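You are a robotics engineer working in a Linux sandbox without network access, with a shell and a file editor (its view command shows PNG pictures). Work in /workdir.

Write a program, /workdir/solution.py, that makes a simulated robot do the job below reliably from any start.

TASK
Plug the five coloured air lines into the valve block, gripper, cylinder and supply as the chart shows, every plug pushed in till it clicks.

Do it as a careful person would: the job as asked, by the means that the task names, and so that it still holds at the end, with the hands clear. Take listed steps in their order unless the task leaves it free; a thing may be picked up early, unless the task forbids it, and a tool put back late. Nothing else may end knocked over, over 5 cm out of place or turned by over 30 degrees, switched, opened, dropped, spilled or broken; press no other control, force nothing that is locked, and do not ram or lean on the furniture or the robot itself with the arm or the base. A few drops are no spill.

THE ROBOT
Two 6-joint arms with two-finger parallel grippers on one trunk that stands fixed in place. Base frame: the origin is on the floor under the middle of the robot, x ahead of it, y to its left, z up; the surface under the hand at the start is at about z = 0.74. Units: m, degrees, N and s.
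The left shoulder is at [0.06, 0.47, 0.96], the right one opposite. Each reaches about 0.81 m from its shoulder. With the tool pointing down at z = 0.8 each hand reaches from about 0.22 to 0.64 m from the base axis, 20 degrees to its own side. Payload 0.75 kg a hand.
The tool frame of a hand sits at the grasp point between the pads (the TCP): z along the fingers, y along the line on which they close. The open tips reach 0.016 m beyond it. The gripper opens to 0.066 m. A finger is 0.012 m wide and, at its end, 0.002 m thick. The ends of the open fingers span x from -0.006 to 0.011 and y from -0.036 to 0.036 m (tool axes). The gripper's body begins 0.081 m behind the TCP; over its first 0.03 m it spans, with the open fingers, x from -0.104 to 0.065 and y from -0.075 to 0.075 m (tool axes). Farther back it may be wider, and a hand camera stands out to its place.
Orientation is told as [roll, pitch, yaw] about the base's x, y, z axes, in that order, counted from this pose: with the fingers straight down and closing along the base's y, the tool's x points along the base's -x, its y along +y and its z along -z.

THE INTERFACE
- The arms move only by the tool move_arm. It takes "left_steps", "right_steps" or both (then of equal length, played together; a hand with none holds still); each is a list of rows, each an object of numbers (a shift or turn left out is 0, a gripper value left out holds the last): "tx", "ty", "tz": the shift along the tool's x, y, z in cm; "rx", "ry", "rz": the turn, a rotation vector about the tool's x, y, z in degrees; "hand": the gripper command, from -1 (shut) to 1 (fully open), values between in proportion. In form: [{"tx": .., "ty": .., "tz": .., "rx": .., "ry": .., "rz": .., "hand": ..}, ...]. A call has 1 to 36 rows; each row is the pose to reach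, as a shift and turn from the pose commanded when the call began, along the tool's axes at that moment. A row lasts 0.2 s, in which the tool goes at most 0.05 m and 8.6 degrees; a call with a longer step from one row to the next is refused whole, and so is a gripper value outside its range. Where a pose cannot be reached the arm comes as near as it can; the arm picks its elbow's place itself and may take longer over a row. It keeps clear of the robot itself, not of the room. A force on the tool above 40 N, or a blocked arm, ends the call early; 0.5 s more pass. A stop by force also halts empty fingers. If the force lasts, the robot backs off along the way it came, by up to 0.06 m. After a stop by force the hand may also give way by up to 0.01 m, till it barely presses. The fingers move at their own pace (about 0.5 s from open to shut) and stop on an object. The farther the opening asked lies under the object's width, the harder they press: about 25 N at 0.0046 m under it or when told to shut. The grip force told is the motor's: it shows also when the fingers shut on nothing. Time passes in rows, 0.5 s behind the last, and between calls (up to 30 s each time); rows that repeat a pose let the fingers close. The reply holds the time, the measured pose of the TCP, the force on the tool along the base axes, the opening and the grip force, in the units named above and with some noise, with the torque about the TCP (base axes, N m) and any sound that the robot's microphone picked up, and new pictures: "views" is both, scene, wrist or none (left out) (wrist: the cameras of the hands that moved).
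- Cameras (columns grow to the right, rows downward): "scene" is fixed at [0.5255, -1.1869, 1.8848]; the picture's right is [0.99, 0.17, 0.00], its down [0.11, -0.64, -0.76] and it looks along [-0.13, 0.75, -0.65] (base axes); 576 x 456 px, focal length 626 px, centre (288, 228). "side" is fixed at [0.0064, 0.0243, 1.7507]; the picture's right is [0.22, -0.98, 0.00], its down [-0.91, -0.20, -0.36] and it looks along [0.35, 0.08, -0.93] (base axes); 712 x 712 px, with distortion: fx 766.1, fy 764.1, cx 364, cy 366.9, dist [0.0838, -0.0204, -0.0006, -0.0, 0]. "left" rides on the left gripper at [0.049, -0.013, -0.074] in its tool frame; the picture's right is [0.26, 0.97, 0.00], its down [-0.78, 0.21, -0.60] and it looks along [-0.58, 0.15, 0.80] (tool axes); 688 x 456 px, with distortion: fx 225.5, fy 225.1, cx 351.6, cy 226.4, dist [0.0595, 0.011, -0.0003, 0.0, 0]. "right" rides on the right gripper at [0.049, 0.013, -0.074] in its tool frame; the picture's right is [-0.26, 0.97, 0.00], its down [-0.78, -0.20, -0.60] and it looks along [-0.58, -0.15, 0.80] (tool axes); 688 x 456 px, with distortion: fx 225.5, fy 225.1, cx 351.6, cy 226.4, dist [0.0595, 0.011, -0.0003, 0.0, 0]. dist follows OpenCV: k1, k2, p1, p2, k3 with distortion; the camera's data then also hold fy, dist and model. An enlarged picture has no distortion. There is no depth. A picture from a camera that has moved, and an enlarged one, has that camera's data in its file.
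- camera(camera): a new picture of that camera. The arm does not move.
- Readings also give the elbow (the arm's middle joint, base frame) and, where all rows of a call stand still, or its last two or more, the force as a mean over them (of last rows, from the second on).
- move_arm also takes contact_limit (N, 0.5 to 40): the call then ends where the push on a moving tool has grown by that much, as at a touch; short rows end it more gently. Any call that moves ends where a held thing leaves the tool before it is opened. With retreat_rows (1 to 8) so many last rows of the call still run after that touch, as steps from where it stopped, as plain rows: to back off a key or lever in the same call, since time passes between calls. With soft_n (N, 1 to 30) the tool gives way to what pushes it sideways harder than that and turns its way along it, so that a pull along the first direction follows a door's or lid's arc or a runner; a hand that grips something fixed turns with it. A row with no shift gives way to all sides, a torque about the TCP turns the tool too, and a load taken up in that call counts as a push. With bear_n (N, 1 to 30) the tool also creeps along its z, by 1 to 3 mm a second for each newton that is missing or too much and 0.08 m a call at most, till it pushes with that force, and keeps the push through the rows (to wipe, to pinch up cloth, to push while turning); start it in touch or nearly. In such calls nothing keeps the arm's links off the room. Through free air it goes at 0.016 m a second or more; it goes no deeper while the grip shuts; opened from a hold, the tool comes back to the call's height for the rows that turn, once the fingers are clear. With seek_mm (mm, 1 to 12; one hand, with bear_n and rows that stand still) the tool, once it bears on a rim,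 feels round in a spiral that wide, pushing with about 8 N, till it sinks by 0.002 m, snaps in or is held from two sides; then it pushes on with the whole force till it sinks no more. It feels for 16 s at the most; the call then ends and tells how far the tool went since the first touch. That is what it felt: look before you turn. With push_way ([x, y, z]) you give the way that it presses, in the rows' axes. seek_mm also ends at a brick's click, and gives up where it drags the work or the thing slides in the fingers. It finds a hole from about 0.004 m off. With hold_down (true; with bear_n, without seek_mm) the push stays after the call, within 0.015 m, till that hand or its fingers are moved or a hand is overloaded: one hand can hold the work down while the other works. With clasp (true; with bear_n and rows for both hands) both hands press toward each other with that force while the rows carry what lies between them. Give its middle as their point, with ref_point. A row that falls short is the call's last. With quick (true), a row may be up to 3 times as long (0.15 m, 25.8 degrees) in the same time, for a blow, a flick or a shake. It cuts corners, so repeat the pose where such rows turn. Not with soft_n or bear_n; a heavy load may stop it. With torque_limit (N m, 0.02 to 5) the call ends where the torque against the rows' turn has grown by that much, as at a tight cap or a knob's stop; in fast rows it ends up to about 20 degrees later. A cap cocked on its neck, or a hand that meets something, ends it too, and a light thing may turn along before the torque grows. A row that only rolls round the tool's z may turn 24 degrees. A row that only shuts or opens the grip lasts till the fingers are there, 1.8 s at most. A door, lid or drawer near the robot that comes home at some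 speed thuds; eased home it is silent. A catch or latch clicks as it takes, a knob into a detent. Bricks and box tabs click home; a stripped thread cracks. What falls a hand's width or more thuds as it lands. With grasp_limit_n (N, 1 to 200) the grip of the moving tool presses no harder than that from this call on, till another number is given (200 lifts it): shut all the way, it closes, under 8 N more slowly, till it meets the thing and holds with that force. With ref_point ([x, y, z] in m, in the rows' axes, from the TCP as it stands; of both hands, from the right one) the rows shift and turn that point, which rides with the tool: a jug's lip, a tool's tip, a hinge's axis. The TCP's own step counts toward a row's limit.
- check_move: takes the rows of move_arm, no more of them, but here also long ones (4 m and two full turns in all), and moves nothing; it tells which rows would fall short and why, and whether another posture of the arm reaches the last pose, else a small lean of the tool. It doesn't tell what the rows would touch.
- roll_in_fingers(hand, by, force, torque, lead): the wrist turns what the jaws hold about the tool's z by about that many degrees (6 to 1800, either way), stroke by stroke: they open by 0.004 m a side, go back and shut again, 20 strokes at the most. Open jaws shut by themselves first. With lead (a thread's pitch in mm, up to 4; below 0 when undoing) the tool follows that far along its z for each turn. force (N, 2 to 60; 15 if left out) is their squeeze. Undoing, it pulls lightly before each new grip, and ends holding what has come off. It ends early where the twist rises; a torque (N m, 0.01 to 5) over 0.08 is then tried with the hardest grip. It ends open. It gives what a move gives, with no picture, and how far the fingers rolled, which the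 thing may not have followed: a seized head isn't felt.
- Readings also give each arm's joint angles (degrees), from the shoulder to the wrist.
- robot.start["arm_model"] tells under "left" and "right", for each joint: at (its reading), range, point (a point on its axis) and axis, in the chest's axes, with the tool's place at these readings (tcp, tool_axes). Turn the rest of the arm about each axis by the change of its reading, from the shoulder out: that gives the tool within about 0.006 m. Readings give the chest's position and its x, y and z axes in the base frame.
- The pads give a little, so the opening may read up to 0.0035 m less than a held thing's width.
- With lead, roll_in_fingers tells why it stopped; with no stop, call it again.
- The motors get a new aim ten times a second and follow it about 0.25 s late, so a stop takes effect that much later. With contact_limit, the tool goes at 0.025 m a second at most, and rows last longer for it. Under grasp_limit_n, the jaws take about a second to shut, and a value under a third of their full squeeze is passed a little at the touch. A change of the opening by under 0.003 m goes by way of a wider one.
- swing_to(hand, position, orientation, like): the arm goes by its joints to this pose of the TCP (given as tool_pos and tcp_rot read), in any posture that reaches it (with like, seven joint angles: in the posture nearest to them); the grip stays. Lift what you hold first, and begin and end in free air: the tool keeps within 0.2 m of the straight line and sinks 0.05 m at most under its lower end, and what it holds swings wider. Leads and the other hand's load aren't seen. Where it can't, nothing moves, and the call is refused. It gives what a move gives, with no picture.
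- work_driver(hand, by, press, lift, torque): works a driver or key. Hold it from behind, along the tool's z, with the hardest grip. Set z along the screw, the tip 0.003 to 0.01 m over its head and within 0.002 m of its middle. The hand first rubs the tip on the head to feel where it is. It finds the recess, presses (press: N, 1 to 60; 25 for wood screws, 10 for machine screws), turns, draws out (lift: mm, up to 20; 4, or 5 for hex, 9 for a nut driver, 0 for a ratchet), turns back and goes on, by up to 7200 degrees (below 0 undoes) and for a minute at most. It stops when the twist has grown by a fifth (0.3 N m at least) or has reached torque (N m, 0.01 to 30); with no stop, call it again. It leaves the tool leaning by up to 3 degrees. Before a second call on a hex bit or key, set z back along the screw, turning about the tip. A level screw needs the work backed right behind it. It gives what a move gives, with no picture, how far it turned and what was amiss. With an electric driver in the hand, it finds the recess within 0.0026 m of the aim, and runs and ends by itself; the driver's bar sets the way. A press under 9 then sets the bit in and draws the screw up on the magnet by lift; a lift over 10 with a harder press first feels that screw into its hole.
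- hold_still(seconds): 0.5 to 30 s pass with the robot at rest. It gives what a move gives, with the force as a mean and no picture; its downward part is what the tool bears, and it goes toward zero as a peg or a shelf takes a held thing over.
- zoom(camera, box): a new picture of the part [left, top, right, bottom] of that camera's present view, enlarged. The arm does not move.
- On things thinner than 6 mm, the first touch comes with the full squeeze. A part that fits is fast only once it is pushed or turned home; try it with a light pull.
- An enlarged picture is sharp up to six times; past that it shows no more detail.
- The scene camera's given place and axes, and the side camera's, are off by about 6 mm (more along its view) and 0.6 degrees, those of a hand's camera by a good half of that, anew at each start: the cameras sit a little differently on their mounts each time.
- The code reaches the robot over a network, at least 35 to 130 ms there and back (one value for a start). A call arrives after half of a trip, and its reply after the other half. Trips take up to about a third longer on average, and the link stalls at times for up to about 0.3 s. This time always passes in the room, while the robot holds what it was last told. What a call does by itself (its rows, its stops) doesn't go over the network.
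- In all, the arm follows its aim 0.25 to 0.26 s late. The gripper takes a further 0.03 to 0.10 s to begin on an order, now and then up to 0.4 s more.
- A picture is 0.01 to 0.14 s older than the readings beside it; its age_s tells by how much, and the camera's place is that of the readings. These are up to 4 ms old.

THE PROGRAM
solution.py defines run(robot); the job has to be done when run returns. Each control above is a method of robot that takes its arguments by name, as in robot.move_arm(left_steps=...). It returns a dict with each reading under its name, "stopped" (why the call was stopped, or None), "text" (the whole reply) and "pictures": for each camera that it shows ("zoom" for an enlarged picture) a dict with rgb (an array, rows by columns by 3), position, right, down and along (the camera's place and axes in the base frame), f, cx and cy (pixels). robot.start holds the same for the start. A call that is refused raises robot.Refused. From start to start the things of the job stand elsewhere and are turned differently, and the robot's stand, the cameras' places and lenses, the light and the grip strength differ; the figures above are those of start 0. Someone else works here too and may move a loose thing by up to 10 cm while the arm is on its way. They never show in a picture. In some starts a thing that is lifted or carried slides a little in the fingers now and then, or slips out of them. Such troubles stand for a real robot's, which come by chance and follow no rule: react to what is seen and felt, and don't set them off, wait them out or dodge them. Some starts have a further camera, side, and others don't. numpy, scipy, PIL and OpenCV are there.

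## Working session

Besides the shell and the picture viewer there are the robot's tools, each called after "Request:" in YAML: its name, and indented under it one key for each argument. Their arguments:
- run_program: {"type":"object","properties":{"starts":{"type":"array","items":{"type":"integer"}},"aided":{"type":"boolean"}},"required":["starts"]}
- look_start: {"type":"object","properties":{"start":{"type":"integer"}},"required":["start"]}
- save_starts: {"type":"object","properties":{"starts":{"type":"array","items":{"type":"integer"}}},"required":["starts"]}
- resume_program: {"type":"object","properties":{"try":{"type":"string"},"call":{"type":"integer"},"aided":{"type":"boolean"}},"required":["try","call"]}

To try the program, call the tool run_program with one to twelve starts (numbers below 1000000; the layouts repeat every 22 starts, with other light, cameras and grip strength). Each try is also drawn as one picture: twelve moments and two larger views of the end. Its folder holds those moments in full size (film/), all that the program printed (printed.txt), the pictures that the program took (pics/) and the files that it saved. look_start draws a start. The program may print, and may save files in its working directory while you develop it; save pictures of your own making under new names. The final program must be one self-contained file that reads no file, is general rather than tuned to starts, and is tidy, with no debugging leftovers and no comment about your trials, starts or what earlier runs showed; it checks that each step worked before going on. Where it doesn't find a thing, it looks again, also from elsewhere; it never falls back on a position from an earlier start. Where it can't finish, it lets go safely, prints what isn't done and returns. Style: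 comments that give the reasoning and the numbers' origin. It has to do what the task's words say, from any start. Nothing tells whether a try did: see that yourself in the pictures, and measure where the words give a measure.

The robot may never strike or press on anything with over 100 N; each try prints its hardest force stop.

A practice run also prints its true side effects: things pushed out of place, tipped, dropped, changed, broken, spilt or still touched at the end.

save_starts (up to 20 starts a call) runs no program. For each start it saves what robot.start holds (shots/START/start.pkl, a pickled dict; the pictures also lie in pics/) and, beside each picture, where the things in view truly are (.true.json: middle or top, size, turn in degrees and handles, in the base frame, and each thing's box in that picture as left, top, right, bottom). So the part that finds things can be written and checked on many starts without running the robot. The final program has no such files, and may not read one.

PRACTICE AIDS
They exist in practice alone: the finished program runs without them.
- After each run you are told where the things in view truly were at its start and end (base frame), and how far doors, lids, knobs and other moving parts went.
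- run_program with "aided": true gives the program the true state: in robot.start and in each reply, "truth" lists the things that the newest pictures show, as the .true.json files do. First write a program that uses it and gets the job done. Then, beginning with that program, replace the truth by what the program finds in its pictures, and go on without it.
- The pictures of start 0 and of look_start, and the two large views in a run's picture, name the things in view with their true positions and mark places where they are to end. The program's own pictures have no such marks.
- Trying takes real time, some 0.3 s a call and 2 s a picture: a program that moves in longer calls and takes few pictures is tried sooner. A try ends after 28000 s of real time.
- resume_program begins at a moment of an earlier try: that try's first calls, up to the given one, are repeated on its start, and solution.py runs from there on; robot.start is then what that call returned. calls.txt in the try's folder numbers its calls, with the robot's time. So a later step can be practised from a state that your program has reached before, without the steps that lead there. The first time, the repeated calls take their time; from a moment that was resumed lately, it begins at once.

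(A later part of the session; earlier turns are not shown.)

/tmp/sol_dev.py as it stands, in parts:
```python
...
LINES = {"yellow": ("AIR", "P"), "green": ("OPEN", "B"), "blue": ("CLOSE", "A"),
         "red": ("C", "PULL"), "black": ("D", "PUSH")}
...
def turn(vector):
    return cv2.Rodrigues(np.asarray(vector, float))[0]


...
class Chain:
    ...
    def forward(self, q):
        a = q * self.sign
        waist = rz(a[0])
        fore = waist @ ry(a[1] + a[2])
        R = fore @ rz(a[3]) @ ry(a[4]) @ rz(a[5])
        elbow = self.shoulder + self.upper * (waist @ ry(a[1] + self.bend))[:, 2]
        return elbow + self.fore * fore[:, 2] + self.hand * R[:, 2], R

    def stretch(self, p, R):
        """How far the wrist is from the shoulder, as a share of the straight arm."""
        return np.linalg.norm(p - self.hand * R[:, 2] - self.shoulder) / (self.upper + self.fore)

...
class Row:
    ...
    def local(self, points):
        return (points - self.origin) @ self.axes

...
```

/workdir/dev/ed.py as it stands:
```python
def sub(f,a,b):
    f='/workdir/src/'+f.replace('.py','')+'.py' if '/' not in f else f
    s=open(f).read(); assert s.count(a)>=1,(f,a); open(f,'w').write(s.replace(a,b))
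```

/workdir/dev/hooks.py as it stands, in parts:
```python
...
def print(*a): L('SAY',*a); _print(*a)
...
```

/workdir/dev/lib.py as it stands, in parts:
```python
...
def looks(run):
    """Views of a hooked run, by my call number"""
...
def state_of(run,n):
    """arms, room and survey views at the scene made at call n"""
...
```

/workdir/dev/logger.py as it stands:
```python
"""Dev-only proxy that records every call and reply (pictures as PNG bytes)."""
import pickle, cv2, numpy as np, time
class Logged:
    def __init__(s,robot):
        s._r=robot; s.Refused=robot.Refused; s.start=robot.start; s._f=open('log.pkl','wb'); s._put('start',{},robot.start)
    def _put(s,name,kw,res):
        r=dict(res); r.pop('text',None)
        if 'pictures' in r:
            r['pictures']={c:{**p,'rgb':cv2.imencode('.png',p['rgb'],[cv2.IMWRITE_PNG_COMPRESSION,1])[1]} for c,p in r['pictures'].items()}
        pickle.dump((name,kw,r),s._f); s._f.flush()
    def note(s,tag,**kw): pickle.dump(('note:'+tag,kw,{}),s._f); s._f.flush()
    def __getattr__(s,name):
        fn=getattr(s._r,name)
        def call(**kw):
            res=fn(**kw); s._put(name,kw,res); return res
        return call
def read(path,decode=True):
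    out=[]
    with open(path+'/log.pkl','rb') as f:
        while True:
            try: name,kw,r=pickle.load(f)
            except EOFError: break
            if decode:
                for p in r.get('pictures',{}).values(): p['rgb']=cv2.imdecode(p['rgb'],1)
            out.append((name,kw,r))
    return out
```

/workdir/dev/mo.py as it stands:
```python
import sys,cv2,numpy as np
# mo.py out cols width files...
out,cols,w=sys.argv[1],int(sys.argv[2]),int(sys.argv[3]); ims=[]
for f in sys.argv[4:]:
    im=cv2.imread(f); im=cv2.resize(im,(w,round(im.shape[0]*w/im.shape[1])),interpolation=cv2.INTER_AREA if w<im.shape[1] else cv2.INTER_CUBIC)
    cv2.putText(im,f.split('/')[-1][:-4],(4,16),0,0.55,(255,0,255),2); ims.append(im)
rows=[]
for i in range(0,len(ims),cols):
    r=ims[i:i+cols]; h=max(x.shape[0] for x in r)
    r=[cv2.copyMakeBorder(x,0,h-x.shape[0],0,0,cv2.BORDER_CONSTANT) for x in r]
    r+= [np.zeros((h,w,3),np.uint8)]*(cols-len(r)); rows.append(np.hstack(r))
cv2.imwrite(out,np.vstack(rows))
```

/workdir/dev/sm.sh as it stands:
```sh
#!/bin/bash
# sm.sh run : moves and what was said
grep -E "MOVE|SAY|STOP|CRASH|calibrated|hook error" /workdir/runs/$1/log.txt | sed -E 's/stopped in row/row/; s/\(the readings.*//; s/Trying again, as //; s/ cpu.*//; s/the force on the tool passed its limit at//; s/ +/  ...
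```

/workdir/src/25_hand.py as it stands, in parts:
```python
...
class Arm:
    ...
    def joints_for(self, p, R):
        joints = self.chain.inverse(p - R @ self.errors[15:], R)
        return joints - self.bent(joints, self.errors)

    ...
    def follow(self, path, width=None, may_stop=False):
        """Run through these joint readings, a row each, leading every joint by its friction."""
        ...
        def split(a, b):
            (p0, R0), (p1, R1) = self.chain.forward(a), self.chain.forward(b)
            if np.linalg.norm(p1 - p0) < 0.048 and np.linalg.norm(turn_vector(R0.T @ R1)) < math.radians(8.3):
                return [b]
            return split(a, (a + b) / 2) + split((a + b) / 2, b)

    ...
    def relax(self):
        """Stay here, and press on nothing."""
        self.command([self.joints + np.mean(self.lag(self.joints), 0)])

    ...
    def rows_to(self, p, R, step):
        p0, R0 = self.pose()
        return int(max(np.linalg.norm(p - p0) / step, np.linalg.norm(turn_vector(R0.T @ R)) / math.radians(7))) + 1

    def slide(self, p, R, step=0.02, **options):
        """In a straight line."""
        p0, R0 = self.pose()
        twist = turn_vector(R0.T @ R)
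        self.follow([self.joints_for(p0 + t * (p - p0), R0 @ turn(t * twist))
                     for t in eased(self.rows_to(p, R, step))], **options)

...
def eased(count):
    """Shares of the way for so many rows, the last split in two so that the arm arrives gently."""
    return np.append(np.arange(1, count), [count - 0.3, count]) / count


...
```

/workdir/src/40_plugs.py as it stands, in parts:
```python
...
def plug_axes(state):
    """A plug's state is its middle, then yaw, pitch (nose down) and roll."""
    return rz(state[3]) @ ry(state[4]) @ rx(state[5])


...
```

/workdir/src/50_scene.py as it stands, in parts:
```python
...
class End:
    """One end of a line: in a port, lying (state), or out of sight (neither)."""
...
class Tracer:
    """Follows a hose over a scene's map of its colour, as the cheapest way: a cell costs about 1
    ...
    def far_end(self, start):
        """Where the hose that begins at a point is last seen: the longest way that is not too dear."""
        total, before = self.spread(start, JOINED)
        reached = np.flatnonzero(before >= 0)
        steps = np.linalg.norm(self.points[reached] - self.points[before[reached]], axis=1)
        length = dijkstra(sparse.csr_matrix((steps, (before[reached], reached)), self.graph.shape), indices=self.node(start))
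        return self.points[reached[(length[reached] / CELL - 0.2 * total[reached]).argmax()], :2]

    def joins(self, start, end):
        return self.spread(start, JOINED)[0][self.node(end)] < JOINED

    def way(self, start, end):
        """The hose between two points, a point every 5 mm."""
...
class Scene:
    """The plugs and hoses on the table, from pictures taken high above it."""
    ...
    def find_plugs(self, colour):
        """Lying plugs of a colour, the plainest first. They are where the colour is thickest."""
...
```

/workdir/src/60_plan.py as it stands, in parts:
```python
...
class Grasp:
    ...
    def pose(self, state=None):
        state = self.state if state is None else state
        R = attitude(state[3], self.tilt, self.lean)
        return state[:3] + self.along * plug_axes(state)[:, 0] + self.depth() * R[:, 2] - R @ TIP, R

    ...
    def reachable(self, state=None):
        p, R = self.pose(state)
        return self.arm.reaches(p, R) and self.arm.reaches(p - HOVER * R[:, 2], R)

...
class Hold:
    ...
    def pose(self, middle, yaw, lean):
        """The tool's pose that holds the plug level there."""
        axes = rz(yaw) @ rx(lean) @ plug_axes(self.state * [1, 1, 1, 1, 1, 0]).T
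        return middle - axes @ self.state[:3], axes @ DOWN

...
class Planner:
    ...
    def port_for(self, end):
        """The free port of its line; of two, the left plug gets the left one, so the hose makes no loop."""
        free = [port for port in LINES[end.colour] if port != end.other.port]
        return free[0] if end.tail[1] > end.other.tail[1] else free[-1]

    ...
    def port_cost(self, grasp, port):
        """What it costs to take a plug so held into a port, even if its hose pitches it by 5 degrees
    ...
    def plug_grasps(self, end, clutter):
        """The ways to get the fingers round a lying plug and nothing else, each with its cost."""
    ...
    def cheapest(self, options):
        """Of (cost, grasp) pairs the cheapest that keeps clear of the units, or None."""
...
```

```bash
cd /workdir/dev; python3 mo.py ../v/a.png 2 800 $(ls ../runs/030_start58/dbg/*scene.jpg | sed -n '1p;6,12p') $(ls ../runs/030_start64/dbg/*scene.jpg | tail -6); ./sm.sh 030_start64 | tail -9
```

```text
[276 384] MOVE red plug right [-270.1 -190.1] 110 t/l [20. 0.] w/a [22. -3.] -> C
[311 430] MOVE black hose right [-123.3 -494. ] -90 t/l [5. 0.] w/a [14. 0.] -> [-105. -425.]
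[336 466] MOVE black plug right [-113.3 -482.5] -100 t/l [20. 0.] w/a [22. -3.] -> PUSH
[371 510] MOVE black plug left [-130.7 -102. ] 75 t/l [28. 20.] w/a [22. -3.] -> [-240. -200.]
[386 533] STOP row 3 (left hand): 40 N 
[395 546] MOVE black plug right [-259.1 -186. ] 137 t/l [ 20. -10.] w/a [22. -3.] -> D
[412 571] SAY the black plug does not show in the fingers as it should.
[422 585] MOVE black plug right [-230.5 -243.8] 140 t/l [20. 0.] w/a [22. -3.] -> D
[521 701] SAY All ten plugs have clicked in and are seen to be home.
```

View /workdir/v/a.png

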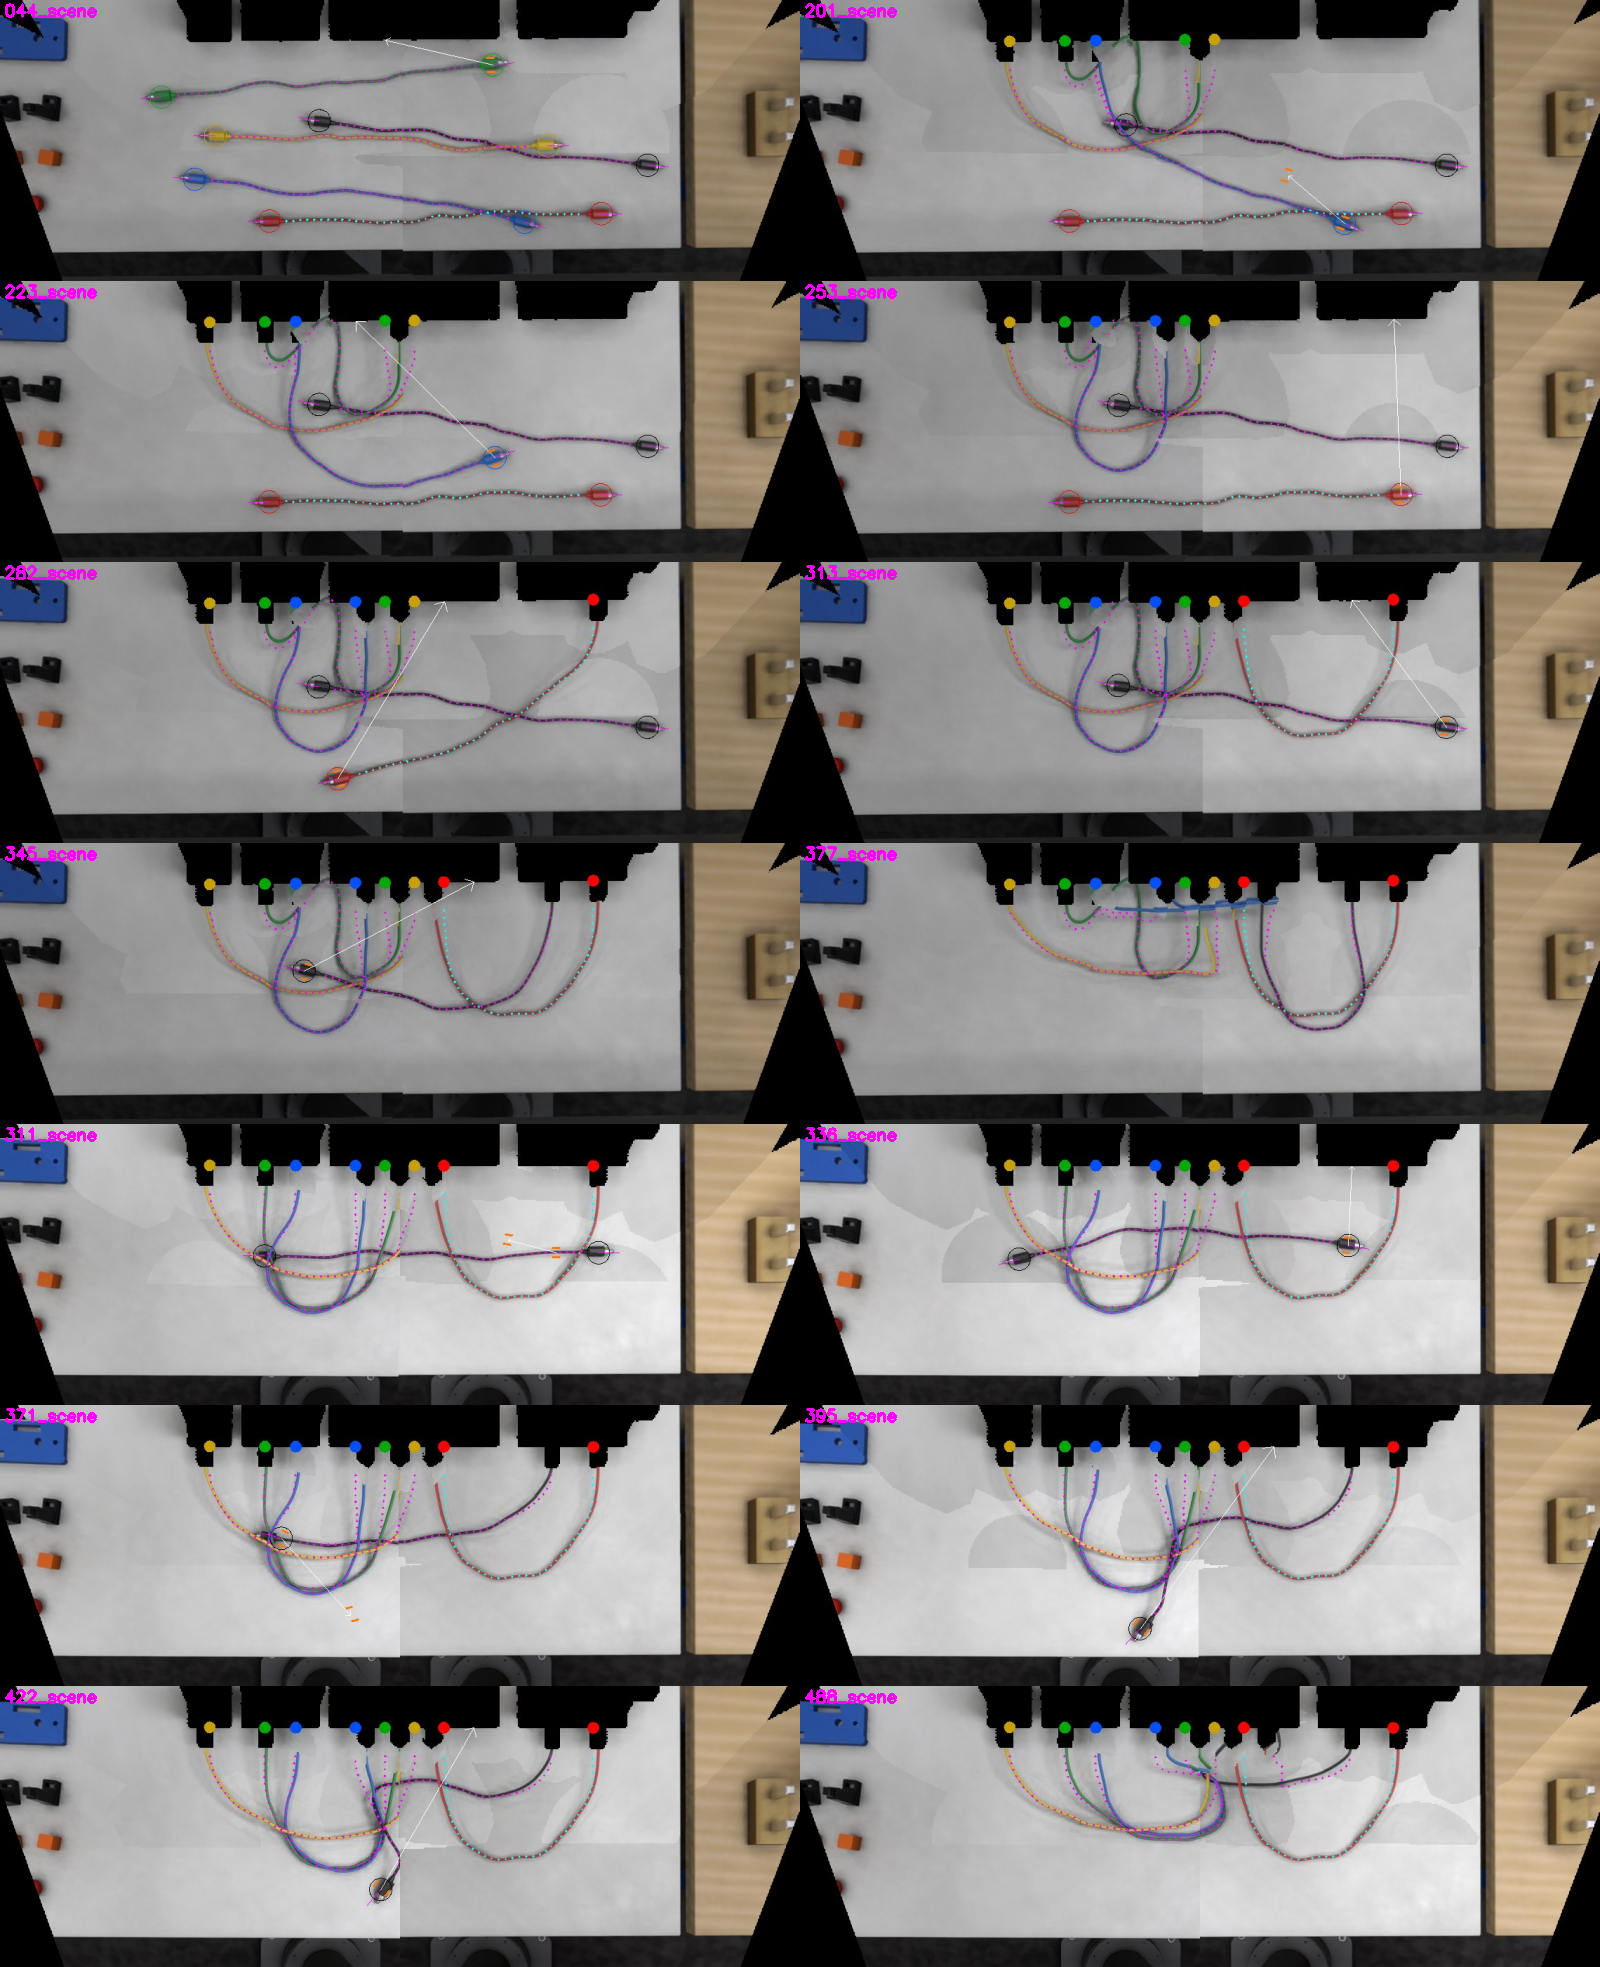

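```bash
cd /workdir/dev; cat > t_unj.py <<'E'
from lib import *
import re
for d in sorted(sum((glob.glob(f'/workdir/runs/{r}_start*') for r in sys.argv[1:]),[])):
    run=os.path.basename(d)
    if not os.path.exists(d+'/looks.pkl'): continue
    for l in open(d+'/log.txt'):
        if ' scene ' not in l: continue
        n=int(l[1:].split()[0]); bad=[m[0] for m in re.findall(r'(\w{3}):(\S\S)\d+',l) if re.search('[?Hs]',m[1])]
        if not bad: continue
        try: arms,room,views=state_of(run,n)
        except Exception as e: continue
        sc=Scene(views,room)
        for c in LINES:
            if c[:3] not in bad: continue
            tr=Tracer(sc,c); E=sc.ends[c]
            for st in sc.find_plugs(c):
                if any(e.state is not None and np.allclose(e.state,st) for e in E): continue
                tail=st[:3]-0.024*plug_axes(st)[:,0]; L=np.linalg.norm(tr.far_end(tail[:2])-tail[:2])
                T=[np.linalg.norm(np.array(t['centre'])[:2]-st[:2]) for v in views for t in v.truth if t['name']==c+' hose plug']
                if L>0.07 or min(T,default=1)<0.02: print(run,n,c,re.search(c[:3]+r':\S+',l)[0],np.round(room.row.local(st[:3])[:2]*1e3),'hose',round(L*1e3),'truth',round(min(T,default=9)*1e3),'apart',round(1e3*np.linalg.norm(E[0].tail-tail[:2])) if E else None,flush=True)
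E
(timeout 550 python3 t_unj.py 030 023 > /tmp/u1.txt 2>&1 &  timeout 550 python3 t_unj.py 029 028 027 026 025 024 > /tmp/u2.txt 2>&1; wait); cat /tmp/u1.txt /tmp/u2.txt | cut -c1-120 | head -70
```

```text
023_start40 477 green gre:S?240 [ -9. -78.] hose 33 truth 13 apart 152
030_start47 906 black bla:S?475 [ -36. -406.] hose 69 truth 5 apart 67
030_start65 252 blue blu:S?80 [-166. -419.] hose 147 truth 8 apart 298
030_start65 281 blue blu:S?80 [-167. -419.] hose 139 truth 7 apart 299
030_start65 316 blue blu:S?80 [-167. -419.] hose 139 truth 7 apart 299
030_start65 346 blue blu:S?75 [-174. -412.] hose 144 truth 7 apart 295
030_start65 371 blue blu:S?80 [-172. -411.] hose 144 truth 7 apart 294
030_start65 393 blue blu:S?75 [-172. -411.] hose 144 truth 8 apart 294
030_start65 430 blue blu:S?70 [-171. -412.] hose 145 truth 7 apart 295
030_start65 439 blue blu:S?70 [-171. -412.] hose 187 truth 7 apart 295
030_start65 448 blue blu:S?75 [-171. -411.] hose 178 truth 8 apart 294
030_start65 457 blue blu:S?75 [-170. -412.] hose 185 truth 8 apart 295
029_start56 481 black bla:L?125 [ -10. -445.] hose 41 truth 2 apart 348
```

```bash
cd /workdir/dev; cat > /tmp/e1.py <<'E'
import sys; sys.path.insert(0,'/workdir/dev')
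from ed import sub
sub('50_scene','''        for state in self.find_plugs(colour) if len(ends) < 2 else []:
            end = End(colour, state[:3] - 0.024 * plug_axes(state)[:, 0], state)
            # Other small parts on the table have the same colours, but no hose.
            if np.linalg.norm(tracer.far_end(end.tail) - end.tail) > 0.07 and (not ends or tracer.joins(ends[0].tail, end.tail)):
                ends.append(end)
''','''        if len(ends) < 2:
            lying = [End(colour, state[:3] - 0.024 * plug_axes(state)[:, 0], state) for state in self.find_plugs(colour)]
            # Other small parts on the table have the same colours, but no hose.
            lying = [end for end in lying if np.linalg.norm(tracer.far_end(end.tail) - end.tail) > 0.07]
            ends, lying = (ends, lying) if ends else (lying[:1], lying[1:])
            ends += sorted(lying, key=lambda end: not tracer.joins(ends[0].tail, end.tail))
''')
sub('25_hand','''        self.follow([self.joints_for(p0 + t * (p - p0), R0 @ turn(t * twist))
                     for t in eased(self.rows_to(p, R, step))], **options)
''','''        path = [self.joints_for(p0 + t * (p - p0), R0 @ turn(t * twist)) for t in eased(self.rows_to(p, R, step))]
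        # A wrist that comes to its stop stays there rather than going round the other way.
        self.follow(np.unwrap([self.joints, *path], axis=0)[1:].clip(*self.chain.range.T), **options)
''')
sub('25_hand','''            if self.force[2] > 9:
                return self.relax()
            if (np.abs(self.pose()[0] - p) < within).all():
                return None
''','''            if self.force[2] > 9:
                self.relax()
                break
            if (np.abs(self.pose()[0] - p) < within).all():
                break
''')
sub('70_work','''    if grasp.hose:    # 2 N on the table let the hand sink as a leaning finger closes and so rises
        arm.slide(arm.pose()[0] - [0, 0, 0.003], R)
''','''    if grasp.hose:    # a light push on the table lets the hand sink as a leaning finger closes and so rises
        arm.slide(arm.pose()[0] - [0, 0, 0.003], R)
        if arm.force[2] > 16:    # near its shoulder the arm is stiff, and the fingers would jam on the table
            arm.relax()
''')
sub('60_plan','''    def clearance(self, room, state=None):
''','''    def winds(self, state):
        """Whether the wrist's stops make the hand turn to this state the long way round,
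        which would wind the hose about the fingers."""
        path = np.linspace(self.arm.joints_for(*self.pose()), self.arm.joints_for(*self.pose(state)), 6)
        headings = np.unwrap([math.atan2(*self.arm.chain.forward(joints)[1][1::-1, 1]) for joints in path])
        return abs(headings[-1] - headings[0]) > math.radians(200)

    def clearance(self, room, state=None):
''')
sub('60_plan','''        port = self.port_for(end)
        return self.cheapest((cost + self.port_cost(grasp, port), grasp) for cost, grasp in self.plug_grasps(end, clutter))
''','''        port = self.port_for(end)
        return self.cheapest((cost + self.port_cost(grasp, port), grasp) for cost, grasp in self.plug_grasps(end, clutter)
                             if not grasp.winds(self.room.row.seat(port)))
''')
sub('60_plan','''        return any(self.port_cost(grasp, port) < math.inf and grasp.reachable() and grasp.arm.chain.stretch(*grasp.pose()) < 0.95
                   for grasp in grasps)
''','''        return any(self.port_cost(grasp, port) < math.inf and grasp.reachable() and grasp.arm.chain.stretch(*grasp.pose()) < 0.95
                   and not grasp.winds(self.room.row.seat(port)) for grasp in grasps)
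''')
sub('60_plan','''                    and abs(grasp.arm.joints_for(*grasp.pose(goal))[5] - grasp.arm.joints_for(*grasp.pose())[5]) < math.pi
                    and grasp.clearance(self.room, goal) > 0.005):
''','''                    and not grasp.winds(goal) and grasp.clearance(self.room, goal) > 0.005):
''')
E
python3 /tmp/e1.py; cat ../src/30_ports.py ../src/20_view.py; grep -n "SEATED" ../src/*.py
```

```text
BORE = 0.0038       # radius of the dark middle of a port
# A port's brass from the mouth back, fitted to its outline: radius, corners round it, depth.
PORT_RINGS = (0.0072, 24, 0.0), (0.008, 24, 0.0008), (0.0088, 6, 0.004), (0.0088, 6, 0.0095)


def circle(radius, count):
    angle = 2 * math.pi * np.arange(count) / count
    return radius * np.column_stack([np.sin(angle), np.cos(angle)])


def port_near(view, image, guess, reach, seen=None):
    """The port nearest to a point: the pixel of its bore and how well it fits (0 to 1).

    The picture is laid onto the plane of the mouth and compared with the port's outline from
    that side. Parts that the fingers or the plug hide (seen is 0) don't count."""
    step, size = 0.00025, 84
    ray = guess - view.place
    drift = -ray[1:] / ray[0]    # how a point behind the mouth shifts in the mouth's plane
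    corners = np.vstack([circle(r, n) + drift * depth for r, n, depth in PORT_RINGS])
    middle = np.round((corners.min(0) + corners.max(0)) / 2 / step) * step
    shape = np.zeros((2 * size + 1, 2 * size + 1), np.uint8)
    dots = lambda points: np.round(((points - middle) / step + size) * 16).astype(np.int32)
    cv2.fillConvexPoly(shape, cv2.convexHull(dots(corners)), 255, cv2.LINE_AA, 4)
    cv2.fillConvexPoly(shape, dots(circle(BORE, 24)), 0, cv2.LINE_AA, 4)
    blur = 0.9 * np.linalg.norm(ray) / view.f / step
    shape = cv2.GaussianBlur(shape.astype(np.float32) / 255, (0, 0), blur, sigmaY=blur / unit(ray)[0])
    window = cv2.dilate((shape > 0.3).astype(np.uint8), np.ones((5, 5)), iterations=7).astype(np.float32)

    half = size + int(reach / step)
    dy, dz = np.meshgrid(*[np.arange(-half, half + 1) * step] * 2)
    pixels = view.project(guess + np.stack([0 * dy, dy + middle[0], dz + middle[1]], -1))
    weight = view.holds(pixels).astype(np.float32) * (1 if seen is None else sample(seen, pixels))
    patch = sample(image, pixels)
    total = lambda a, b: cv2.matchTemplate(a * weight, b * window, cv2.TM_CCORR)
    n = total(1, 1) + 1
    a, b = total(patch, 1) / n, total(1, shape) / n
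    spread = (total(patch ** 2, 1) / n - a * a + 0.003) * (total(1, shape ** 2) / n - b * b + 0.003)
    score = (total(patch, shape) / n - a * b) / np.sqrt(spread)
    score *= ramp(total(1, shape) / shape.sum(), 0.1, 0.4 if seen is not None else 1.0)
    row, column = np.unravel_index(score.argmax(), score.shape)
    shift = (np.array([0, column, row]) - [0, half - size, half - size]) * step
    return view.project(guess + shift), float(score.max())


def find_bores(view):
    """The pixels of the bores of all ports that are in plain view."""
    image = brass(view.rgb)
    count, _, stats, middles = cv2.connectedComponentsWithStats((image > 0.5).astype(np.uint8))
    found = []
    for blob in range(1, count):
        guess = view.on_level(middles[blob], PORT_Z)
        ray = guess - view.place
        slant = (unit(ray) @ view.axes[:, 2]) ** 3
        area = stats[blob, cv2.CC_STAT_AREA] * slant * (np.linalg.norm(ray) / view.f) ** 2
        # A whole port shows some 280 square mm; seen from over 68 degrees off, its bore is lost.
        if 110e-6 < area < 350e-6 and unit(ray)[0] > 0.37:
            pixel, fit = port_near(view, image, guess - [0.005, 0, 0], 0.004)
            if fit > 0.86:
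                found.append(pixel)
    return np.array(found).reshape(-1, 2)


def name_bores(points):
    """Tell the ports apart by their spacing: {index of the port: index of the point}.

    A camera that is tilted 6 degrees from its reading stretches the row by up to 15 % and
    unevenly, so each pair of points is tried as each pair of ports, with several such warps."""
    best, best_score = {}, 0
    order = np.argsort(-points[:, 1])
    for i, j in itertools.combinations(order, 2):
        span = points[j] - points[i]
        length = np.linalg.norm(span)
        if abs(span[0]) > 0.3 * length:
            continue
        for a, b in itertools.combinations(range(len(ALONG)), 2):
            if not 0.85 < length / (ALONG[b] - ALONG[a]) < 1.15:
                continue
            for warp in (-0.3, -0.15, 0, 0.15, 0.3):
                along = (ALONG - ALONG[a]) / (1 + warp * (ALONG - ALONG[a]))
                places = points[i] + np.outer(along / along[b], span)
                apart = np.linalg.norm(places[:, None] - points, axis=2)
                score = ramp(apart.min(1), 0.007, 0.0).sum()
                if score > best_score:
                    best_score = score
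                    best = {k: int(apart[k].argmin()) for k in range(len(ALONG)) if apart[k].min() < 0.005}
    return best

class View:
    """An enlarged picture (a plain pinhole), white-balanced, with the camera's place and axes."""

    def __init__(self, picture, place=None, axes=None):
        rgb = picture["rgb"].astype(np.float32)
        top, low = rgb.max(2), rgb.min(2)
        grey = (top > 70) & (top < 250) & (low > 0.72 * top)    # table, steel and paper
        if grey.sum() > 500:
            cast = np.median(rgb[grey] / rgb[grey].mean(1, keepdims=True), 0)
            rgb = np.where(top[..., None] < 250, rgb / cast, np.minimum(rgb / np.minimum(cast, 1), 255))
        self.rgb = rgb.astype(np.float32)
        self.f, self.centre = picture["f"], np.array([picture["cx"], picture["cy"]])
        self.place, self.axes = (place, axes) if place is not None else camera_pose(picture)

    def project(self, points):
        local = (points - self.place) @ self.axes
        return self.centre + self.f * local[..., :2] / np.maximum(local[..., 2:], 1e-3)

    def rays(self, pixels):
        flat = (np.asarray(pixels, float) - self.centre) / self.f
        return unit(np.concatenate([flat, np.ones_like(flat[..., :1])], -1) @ self.axes.T)

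    def on_level(self, pixels, z):
        rays = self.rays(pixels)
        return self.place + rays * (z - self.place[2]) / np.minimum(rays[..., 2:], -1e-3)

    def holds(self, pixels, margin=0):
        size = np.array(self.rgb.shape[1::-1]) - 1
        return ((pixels >= margin) & (pixels <= size - margin)).all(-1)


def camera_pose(picture):
    u, _, vt = np.linalg.svd(np.column_stack([picture[k] for k in ("right", "down", "along")]))
    return np.array(picture["position"], float), u @ vt


def sample(image, pixels):
    """The picture's values at pixels of any shape; 0 outside it."""
    flat = np.asarray(pixels, np.float32).reshape(-1, 2)
    count = len(flat)
    flat = np.pad(flat, ((0, -count % 1024), (0, 0))).reshape(-1, 1024, 2)
    values = cv2.remap(image, flat, None, cv2.INTER_LINEAR).reshape(-1, *image.shape[2:])
    return values[:count].reshape(*np.shape(pixels)[:-1], *image.shape[2:])


def ramp(x, zero, one):
    return np.clip((x - zero) / (one - zero), 0, 1)


def hue_near(rgb, hue, width):
    """1 where the hue is within width of the given one, fading out over half as much again."""
    off = np.abs((cv2.cvtColor(rgb, cv2.COLOR_RGB2HSV)[..., 0] - hue + 180) % 360 - 180)
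    return ramp(off, 1.5 * width, width)


def saturation(rgb):
    top = rgb.max(-1)
    return (top - rgb.min(-1)) / (top + 20)    # the 20 keeps the grain of dark parts colourless


def brass(rgb):
    return (hue_near(rgb, 42, 12) * ramp(saturation(rgb), 0.1, 0.7)).astype(np.float32)


def fit_outline(sights, parts, start, doubt, reaches):
    """Fit convex solids to their outlines in pictures.

    sights: (view, image that is 1 on the solids, image that is 0 where they may be hidden);
    parts(x): each solid's corners; start and doubt: x as expected, and how far off it may be;
    reaches: how far from the outline an edge is sought, round by round (m).
    Gives x and the share of the visible outline that lies on an edge."""
    x, share = np.array(start, float), 0.0
    for reach in reaches:
        solids = parts(x)
        nudged = [parts(x + 0.01 * step) for step in np.diag(doubt)]
        slopes, misses, weights, shown = [], [], [], []
        for view, image, seen in sights:
            for k, corners in enumerate(solids):
                pixels = view.project(corners)
                moves = np.stack([view.project(other[k]) - pixels for other in nudged], -1) / 0.01
                pixel = ((corners.mean(0) - view.place) @ view.axes[:, 2]) / view.f    # its size, m
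                a = cv2.convexHull(pixels.astype(np.float32), returnPoints=False)[:, 0]
                b = np.roll(a, -1)
                ends = np.concatenate([[0], np.cumsum(np.linalg.norm(pixels[b] - pixels[a], axis=1))])
                walk = np.linspace(0, ends[-1], int(np.clip(ends[-1] * pixel / 0.0008, 8, 400)), endpoint=False)
                side = np.searchsorted(ends, walk, "right") - 1
                a, b, t = a[side], b[side], ((walk - ends[side]) / np.diff(ends)[side])[:, None]
                points = (1 - t) * pixels[a] + t * pixels[b]
                outward = unit(pixels[b] - pixels[a]) @ [[0, -1], [1, 0]]
                span = np.arange(-int(reach / pixel) - 4, int(reach / pixel) + 5)
                probes = points[:, None] + outward[:, None] * span[:, None]
                clear = view.holds(probes, 1) * (1 if seen is None else sample(seen, probes))
                clear = ndimage.minimum_filter1d(clear, 5) > 0.5
                fall = -5 * ndimage.gaussian_filter1d(sample(image, probes), 1.5, order=1) * clear
                peak = np.clip((fall * np.exp(-0.7 * (span * pixel / reach) ** 2)).argmax(1), 1, len(span) - 2)
                before, top, after = (fall[np.arange(len(peak)), peak + i] for i in (-1, 0, 1))
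                between = np.clip(0.5 * (after - before) / np.maximum(2 * top - before - after, 1e-6), -1, 1)
                slopes.append(np.einsum("ni,nij->nj", outward, (1 - t[..., None]) * moves[a] + t[..., None] * moves[b]) * pixel)
                misses.append((span[peak] + between) * pixel)
                weights.append(ramp(top, 0.15, 0.5))
                shown.append(clear[:, len(span) // 2] * (k == 0))
        slopes, misses, weights, shown = map(np.concatenate, (slopes, misses, weights, shown))
        # Stray edges lose their say as the fit moves off them. Points along an edge err together,
        # so each counts only to 1 mm, though an edge is sharp to a fifth of that.
        step = np.zeros(len(x))
        for scale in (1.0, 0.6, 0.4, 0.25, 0.25):
            left = misses - slopes @ step
            trust = weights / (1 + (left / max(scale * reach, 0.0002)) ** 2) ** 2 / 0.001 ** 2
            step = np.linalg.solve((slopes.T * trust) @ slopes + np.eye(len(x)),
                                   (slopes.T * trust) @ misses - (x - start) / doubt)
        x += step * doubt
        share = (shown * weights * ramp(np.abs(misses - slopes @ step), 0.001, 0.0004)).sum() / max(shown.sum(), 20)
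    return x, share
../src/60_plan.py:4:SEATED = -0.0135    # a seated plug's middle, from the mouth: its nipple is 9 mm deep
../src/60_plan.py:80:        p, R = hold.pose(row.mouth(port) + SEATED * row.axes[:, 0], row.yaw, lean)
../src/70_work.py:172:    starts = [[*mouth + (SEATED - out) * way, row.yaw, 0, roll] for out in (0, 0.004, 0.008) for roll in (0, math.pi / 8)]
../src/70_work.py:178:    return state, ((view.on_level(pixel, PORT_Z) if fit > 0.6 else mouth) - state[:3]) @ way + SEATED
../src/70_work.py:185:    state = np.array([*row.mouth(port) + SEATED * row.axes[:, 0], row.yaw, 0, 0])
```

```bash
cd /workdir/dev; cat ../src/35_calibrate.py ../src/40_plugs.py
```

```text
class Row:
    """Where the row of ports stands: its first mouth, and the way (yaw) that plugs go in."""

    def __init__(self, x, y, yaw):
        self.state = np.array([x, y, yaw])
        self.yaw, self.axes = yaw, rz(yaw)
        self.origin = np.array([x, y, TABLE])
        self.mouths = self.world(np.column_stack([0 * ALONG, -ALONG, 0 * ALONG + PORT_Z - TABLE]))

    def world(self, points):
        return self.origin + points @ self.axes.T

    def local(self, points):
        return (points - self.origin) @ self.axes

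    def mouth(self, port):
        return self.mouths[list(PORTS).index(port)]


def find_fingers(arm, views):
    """Place the camera on the hand by the open fingers: they alone are dark in every picture."""
    light = np.max([v.rgb.max(2) / np.percentile(v.rgb.max(2), 80) for v in views], 0)
    view = copy.copy(views[0])
    view.place, view.axes = arm.mount
    fingers = lambda x: [(finger(OPEN, side) - TIP - x[:3]) @ turn(x[3:]) + TIP for side in (-arm.own, arm.own)]
    x, share = fit_outline([(view, ramp(light, 0.9, 0.3).astype(np.float32), None)], fingers, np.zeros(6),
                           np.array([0.004] * 3 + [0.01] * 3), (0.012, 0.008, 0.004, 0.002, 0.001, 0.001))
    if share > 0.6:
        arm.true_mount = TIP + x[:3] + turn(x[3:]) @ (arm.mount[0] - TIP), turn(x[3:]) @ arm.mount[1]
    return share


def adjust(row, sightings):
    """The row and the arms' errors that best explain {arm: [(view, ports, pixels), ...]}."""
    arms, size = list(sightings), len(ERROR_SIZES)
    scale = np.concatenate([[1, 1, 0.05]] + [ERROR_SIZES] * len(arms))

    def misses(x):
        mouths, out = Row(*x[:3]).mouths, []
        for arm, errors in zip(arms, x[3:].reshape(-1, size)):
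            for view, ports, pixels in sightings[arm]:
                place, axes = arm.camera(view.joints, errors)
                local = (mouths[ports] - place) @ axes
                off = local[:, :2] - local[:, 2:] * (pixels - view.centre) / view.f
                out.append((off * unit(local)[:, 2:]).ravel() / 0.0004)    # a sighting is good to 0.4 mm
        return np.concatenate(out + [x[2:] / scale[2:]])

    start = np.concatenate([row.state] + [arm.errors for arm in arms])
    fit = least_squares(misses, start, x_scale=scale, loss="soft_l1", f_scale=2.0)
    for arm, errors in zip(arms, fit.x[3:].reshape(-1, size)):
        arm.errors = errors
    return Row(*fit.x[:3]), 0.0004 * np.sqrt(np.mean(fit.fun[:2 - len(start)] ** 2))

HUES = {"red": (0, 10), "yellow": (52, 6), "green": (130, 25), "blue": (215, 15)}    # middle, half width
NOSE = 0.0225       # from a plug's middle to the end of its nipple


def coloured(view, colour):
    """An image that is 1 where the picture has this line's colour."""
    if colour == "black":
        light = view.rgb.max(2) / np.percentile(view.rgb.max(2), 90)
        return (ramp(light, 0.62, 0.3) * ramp(saturation(view.rgb), 0.3, 0.15)).astype(np.float32)
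    return (hue_near(view.rgb, *HUES[colour]) * ramp(saturation(view.rgb), 0.1, 0.45 if colour == "green" else 0.6)).astype(np.float32)


def sight_of(view, colour):
    """A view as fit_outline takes it: the fingers and hoses of other colours may hide the plug."""
    others = np.max([coloured(view, other) for other in HUES if other != colour], 0) > 0.4
    return view, coloured(view, colour), view.seen * ~ndimage.maximum_filter(others, 7)


def turned(profile, sides):
    """Corners of a solid round the x axis, from (x, distance of its flats from the axis) pairs."""
    angle = 2 * math.pi * (np.arange(sides) + 0.5) / sides
    ring = np.column_stack([0 * angle, np.sin(angle), np.cos(angle)]) / math.cos(math.pi / sides)
    return np.vstack([ring * radius + [x, 0, 0] for x, radius in profile])


def plug_axes(state):
    """A plug's state is its middle, then yaw, pitch (nose down) and roll."""
    return rz(state[3]) @ ry(state[4]) @ rx(state[5])


# The coloured parts of a plug, about its middle: the eight-sided body and the sleeve of the hose.
BODY = turned([(-0.0139, 0.0062), (-0.0132, 0.0069), (0.0078, 0.0069), (0.0085, 0.0062)], 8)
SLEEVE = turned([(-0.0225, 0.0025), (-0.0139, 0.0038)], 12)
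STEEL = turned([(0.0085, 0.0055), (0.0135, 0.0055)], 12), turned([(0.0135, 0.0028), (0.021, 0.0026), (NOSE, 0.001)], 12)


def plug_parts(state, parts=(BODY, SLEEVE)):
    return [state[:3] + part @ plug_axes(state).T for part in parts]


def plug_likeness(view, image, states):
    """How much the picture looks like a lying plug at each (x, y, yaw): about 1 for a plain one.

    Its body and sleeve must have the colour, some curve behind them too, and what is beside and
    before the body must not. Hidden spots tell nothing either way."""
    def spots(points):
        points = np.array(points, float) / 1000
        flat = (points[..., 0] + 1j * points[..., 1]).ravel() * np.exp(1j * states[:, 2:]) + states[:, :1] + 1j * states[:, 1:2]
        pixels = view.project(np.stack([flat.real, flat.imag, 0 * flat.real + LYING_Z + points[..., 2].ravel()], -1))
        seen = sample(view.seen, pixels)
        return (sample(image, pixels) * seen + 0.35 * (1 - seen)).reshape(len(states), *points.shape[:-1])

    body = spots([(x, y, 0) for x in (-12, -7, -2, 2, 6) for y in (-5, 0, 5)]).mean(1)
    sleeve = spots([(x, 0, 0) for x in (-18, -21, -24)]).mean(1)
    hose = spots([[(-24 - d, bend * d * d, -0.12 * d) for d in range(4, 37, 4)]
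                  for bend in np.linspace(-0.02, 0.02, 15)]).mean(2).max(1)
    beside = spots([(x, y, 0) for x in (-22, -12, -3, 6) for y in (-10.5, 10.5)]).mean(1)
    before = spots([(x, y, 0) for x in (15, 19) for y in (-3, 0, 3)]).mean(1)
    return (body + 0.3 * sleeve + 0.3 * hose - 0.7 * beside - 0.5 * before) / 1.6


def plug_near(view, image, middle, reach, yaws):
    """The lying plug that is most plainly within reach of a point: its state and likeness."""
    shifts = np.linspace(-reach, reach, 1 + 2 * round(reach / 0.002))
    states = np.array(list(itertools.product(middle[0] + shifts, middle[1] + shifts, yaws)))
    likeness = plug_likeness(view, image, states)
    x, y, yaw = states[likeness.argmax()]
    states = np.array(list(itertools.product(x + np.linspace(-0.002, 0.002, 5), y + np.linspace(-0.002, 0.002, 5),
                                             yaw + np.radians([-10, -5, 0, 5, 10]))))
    likeness = plug_likeness(view, image, states)
    x, y, yaw = states[likeness > likeness.max() - 0.015].mean(0)
    return np.array([x, y, LYING_Z, yaw, 0, 0]), likeness.max()
```

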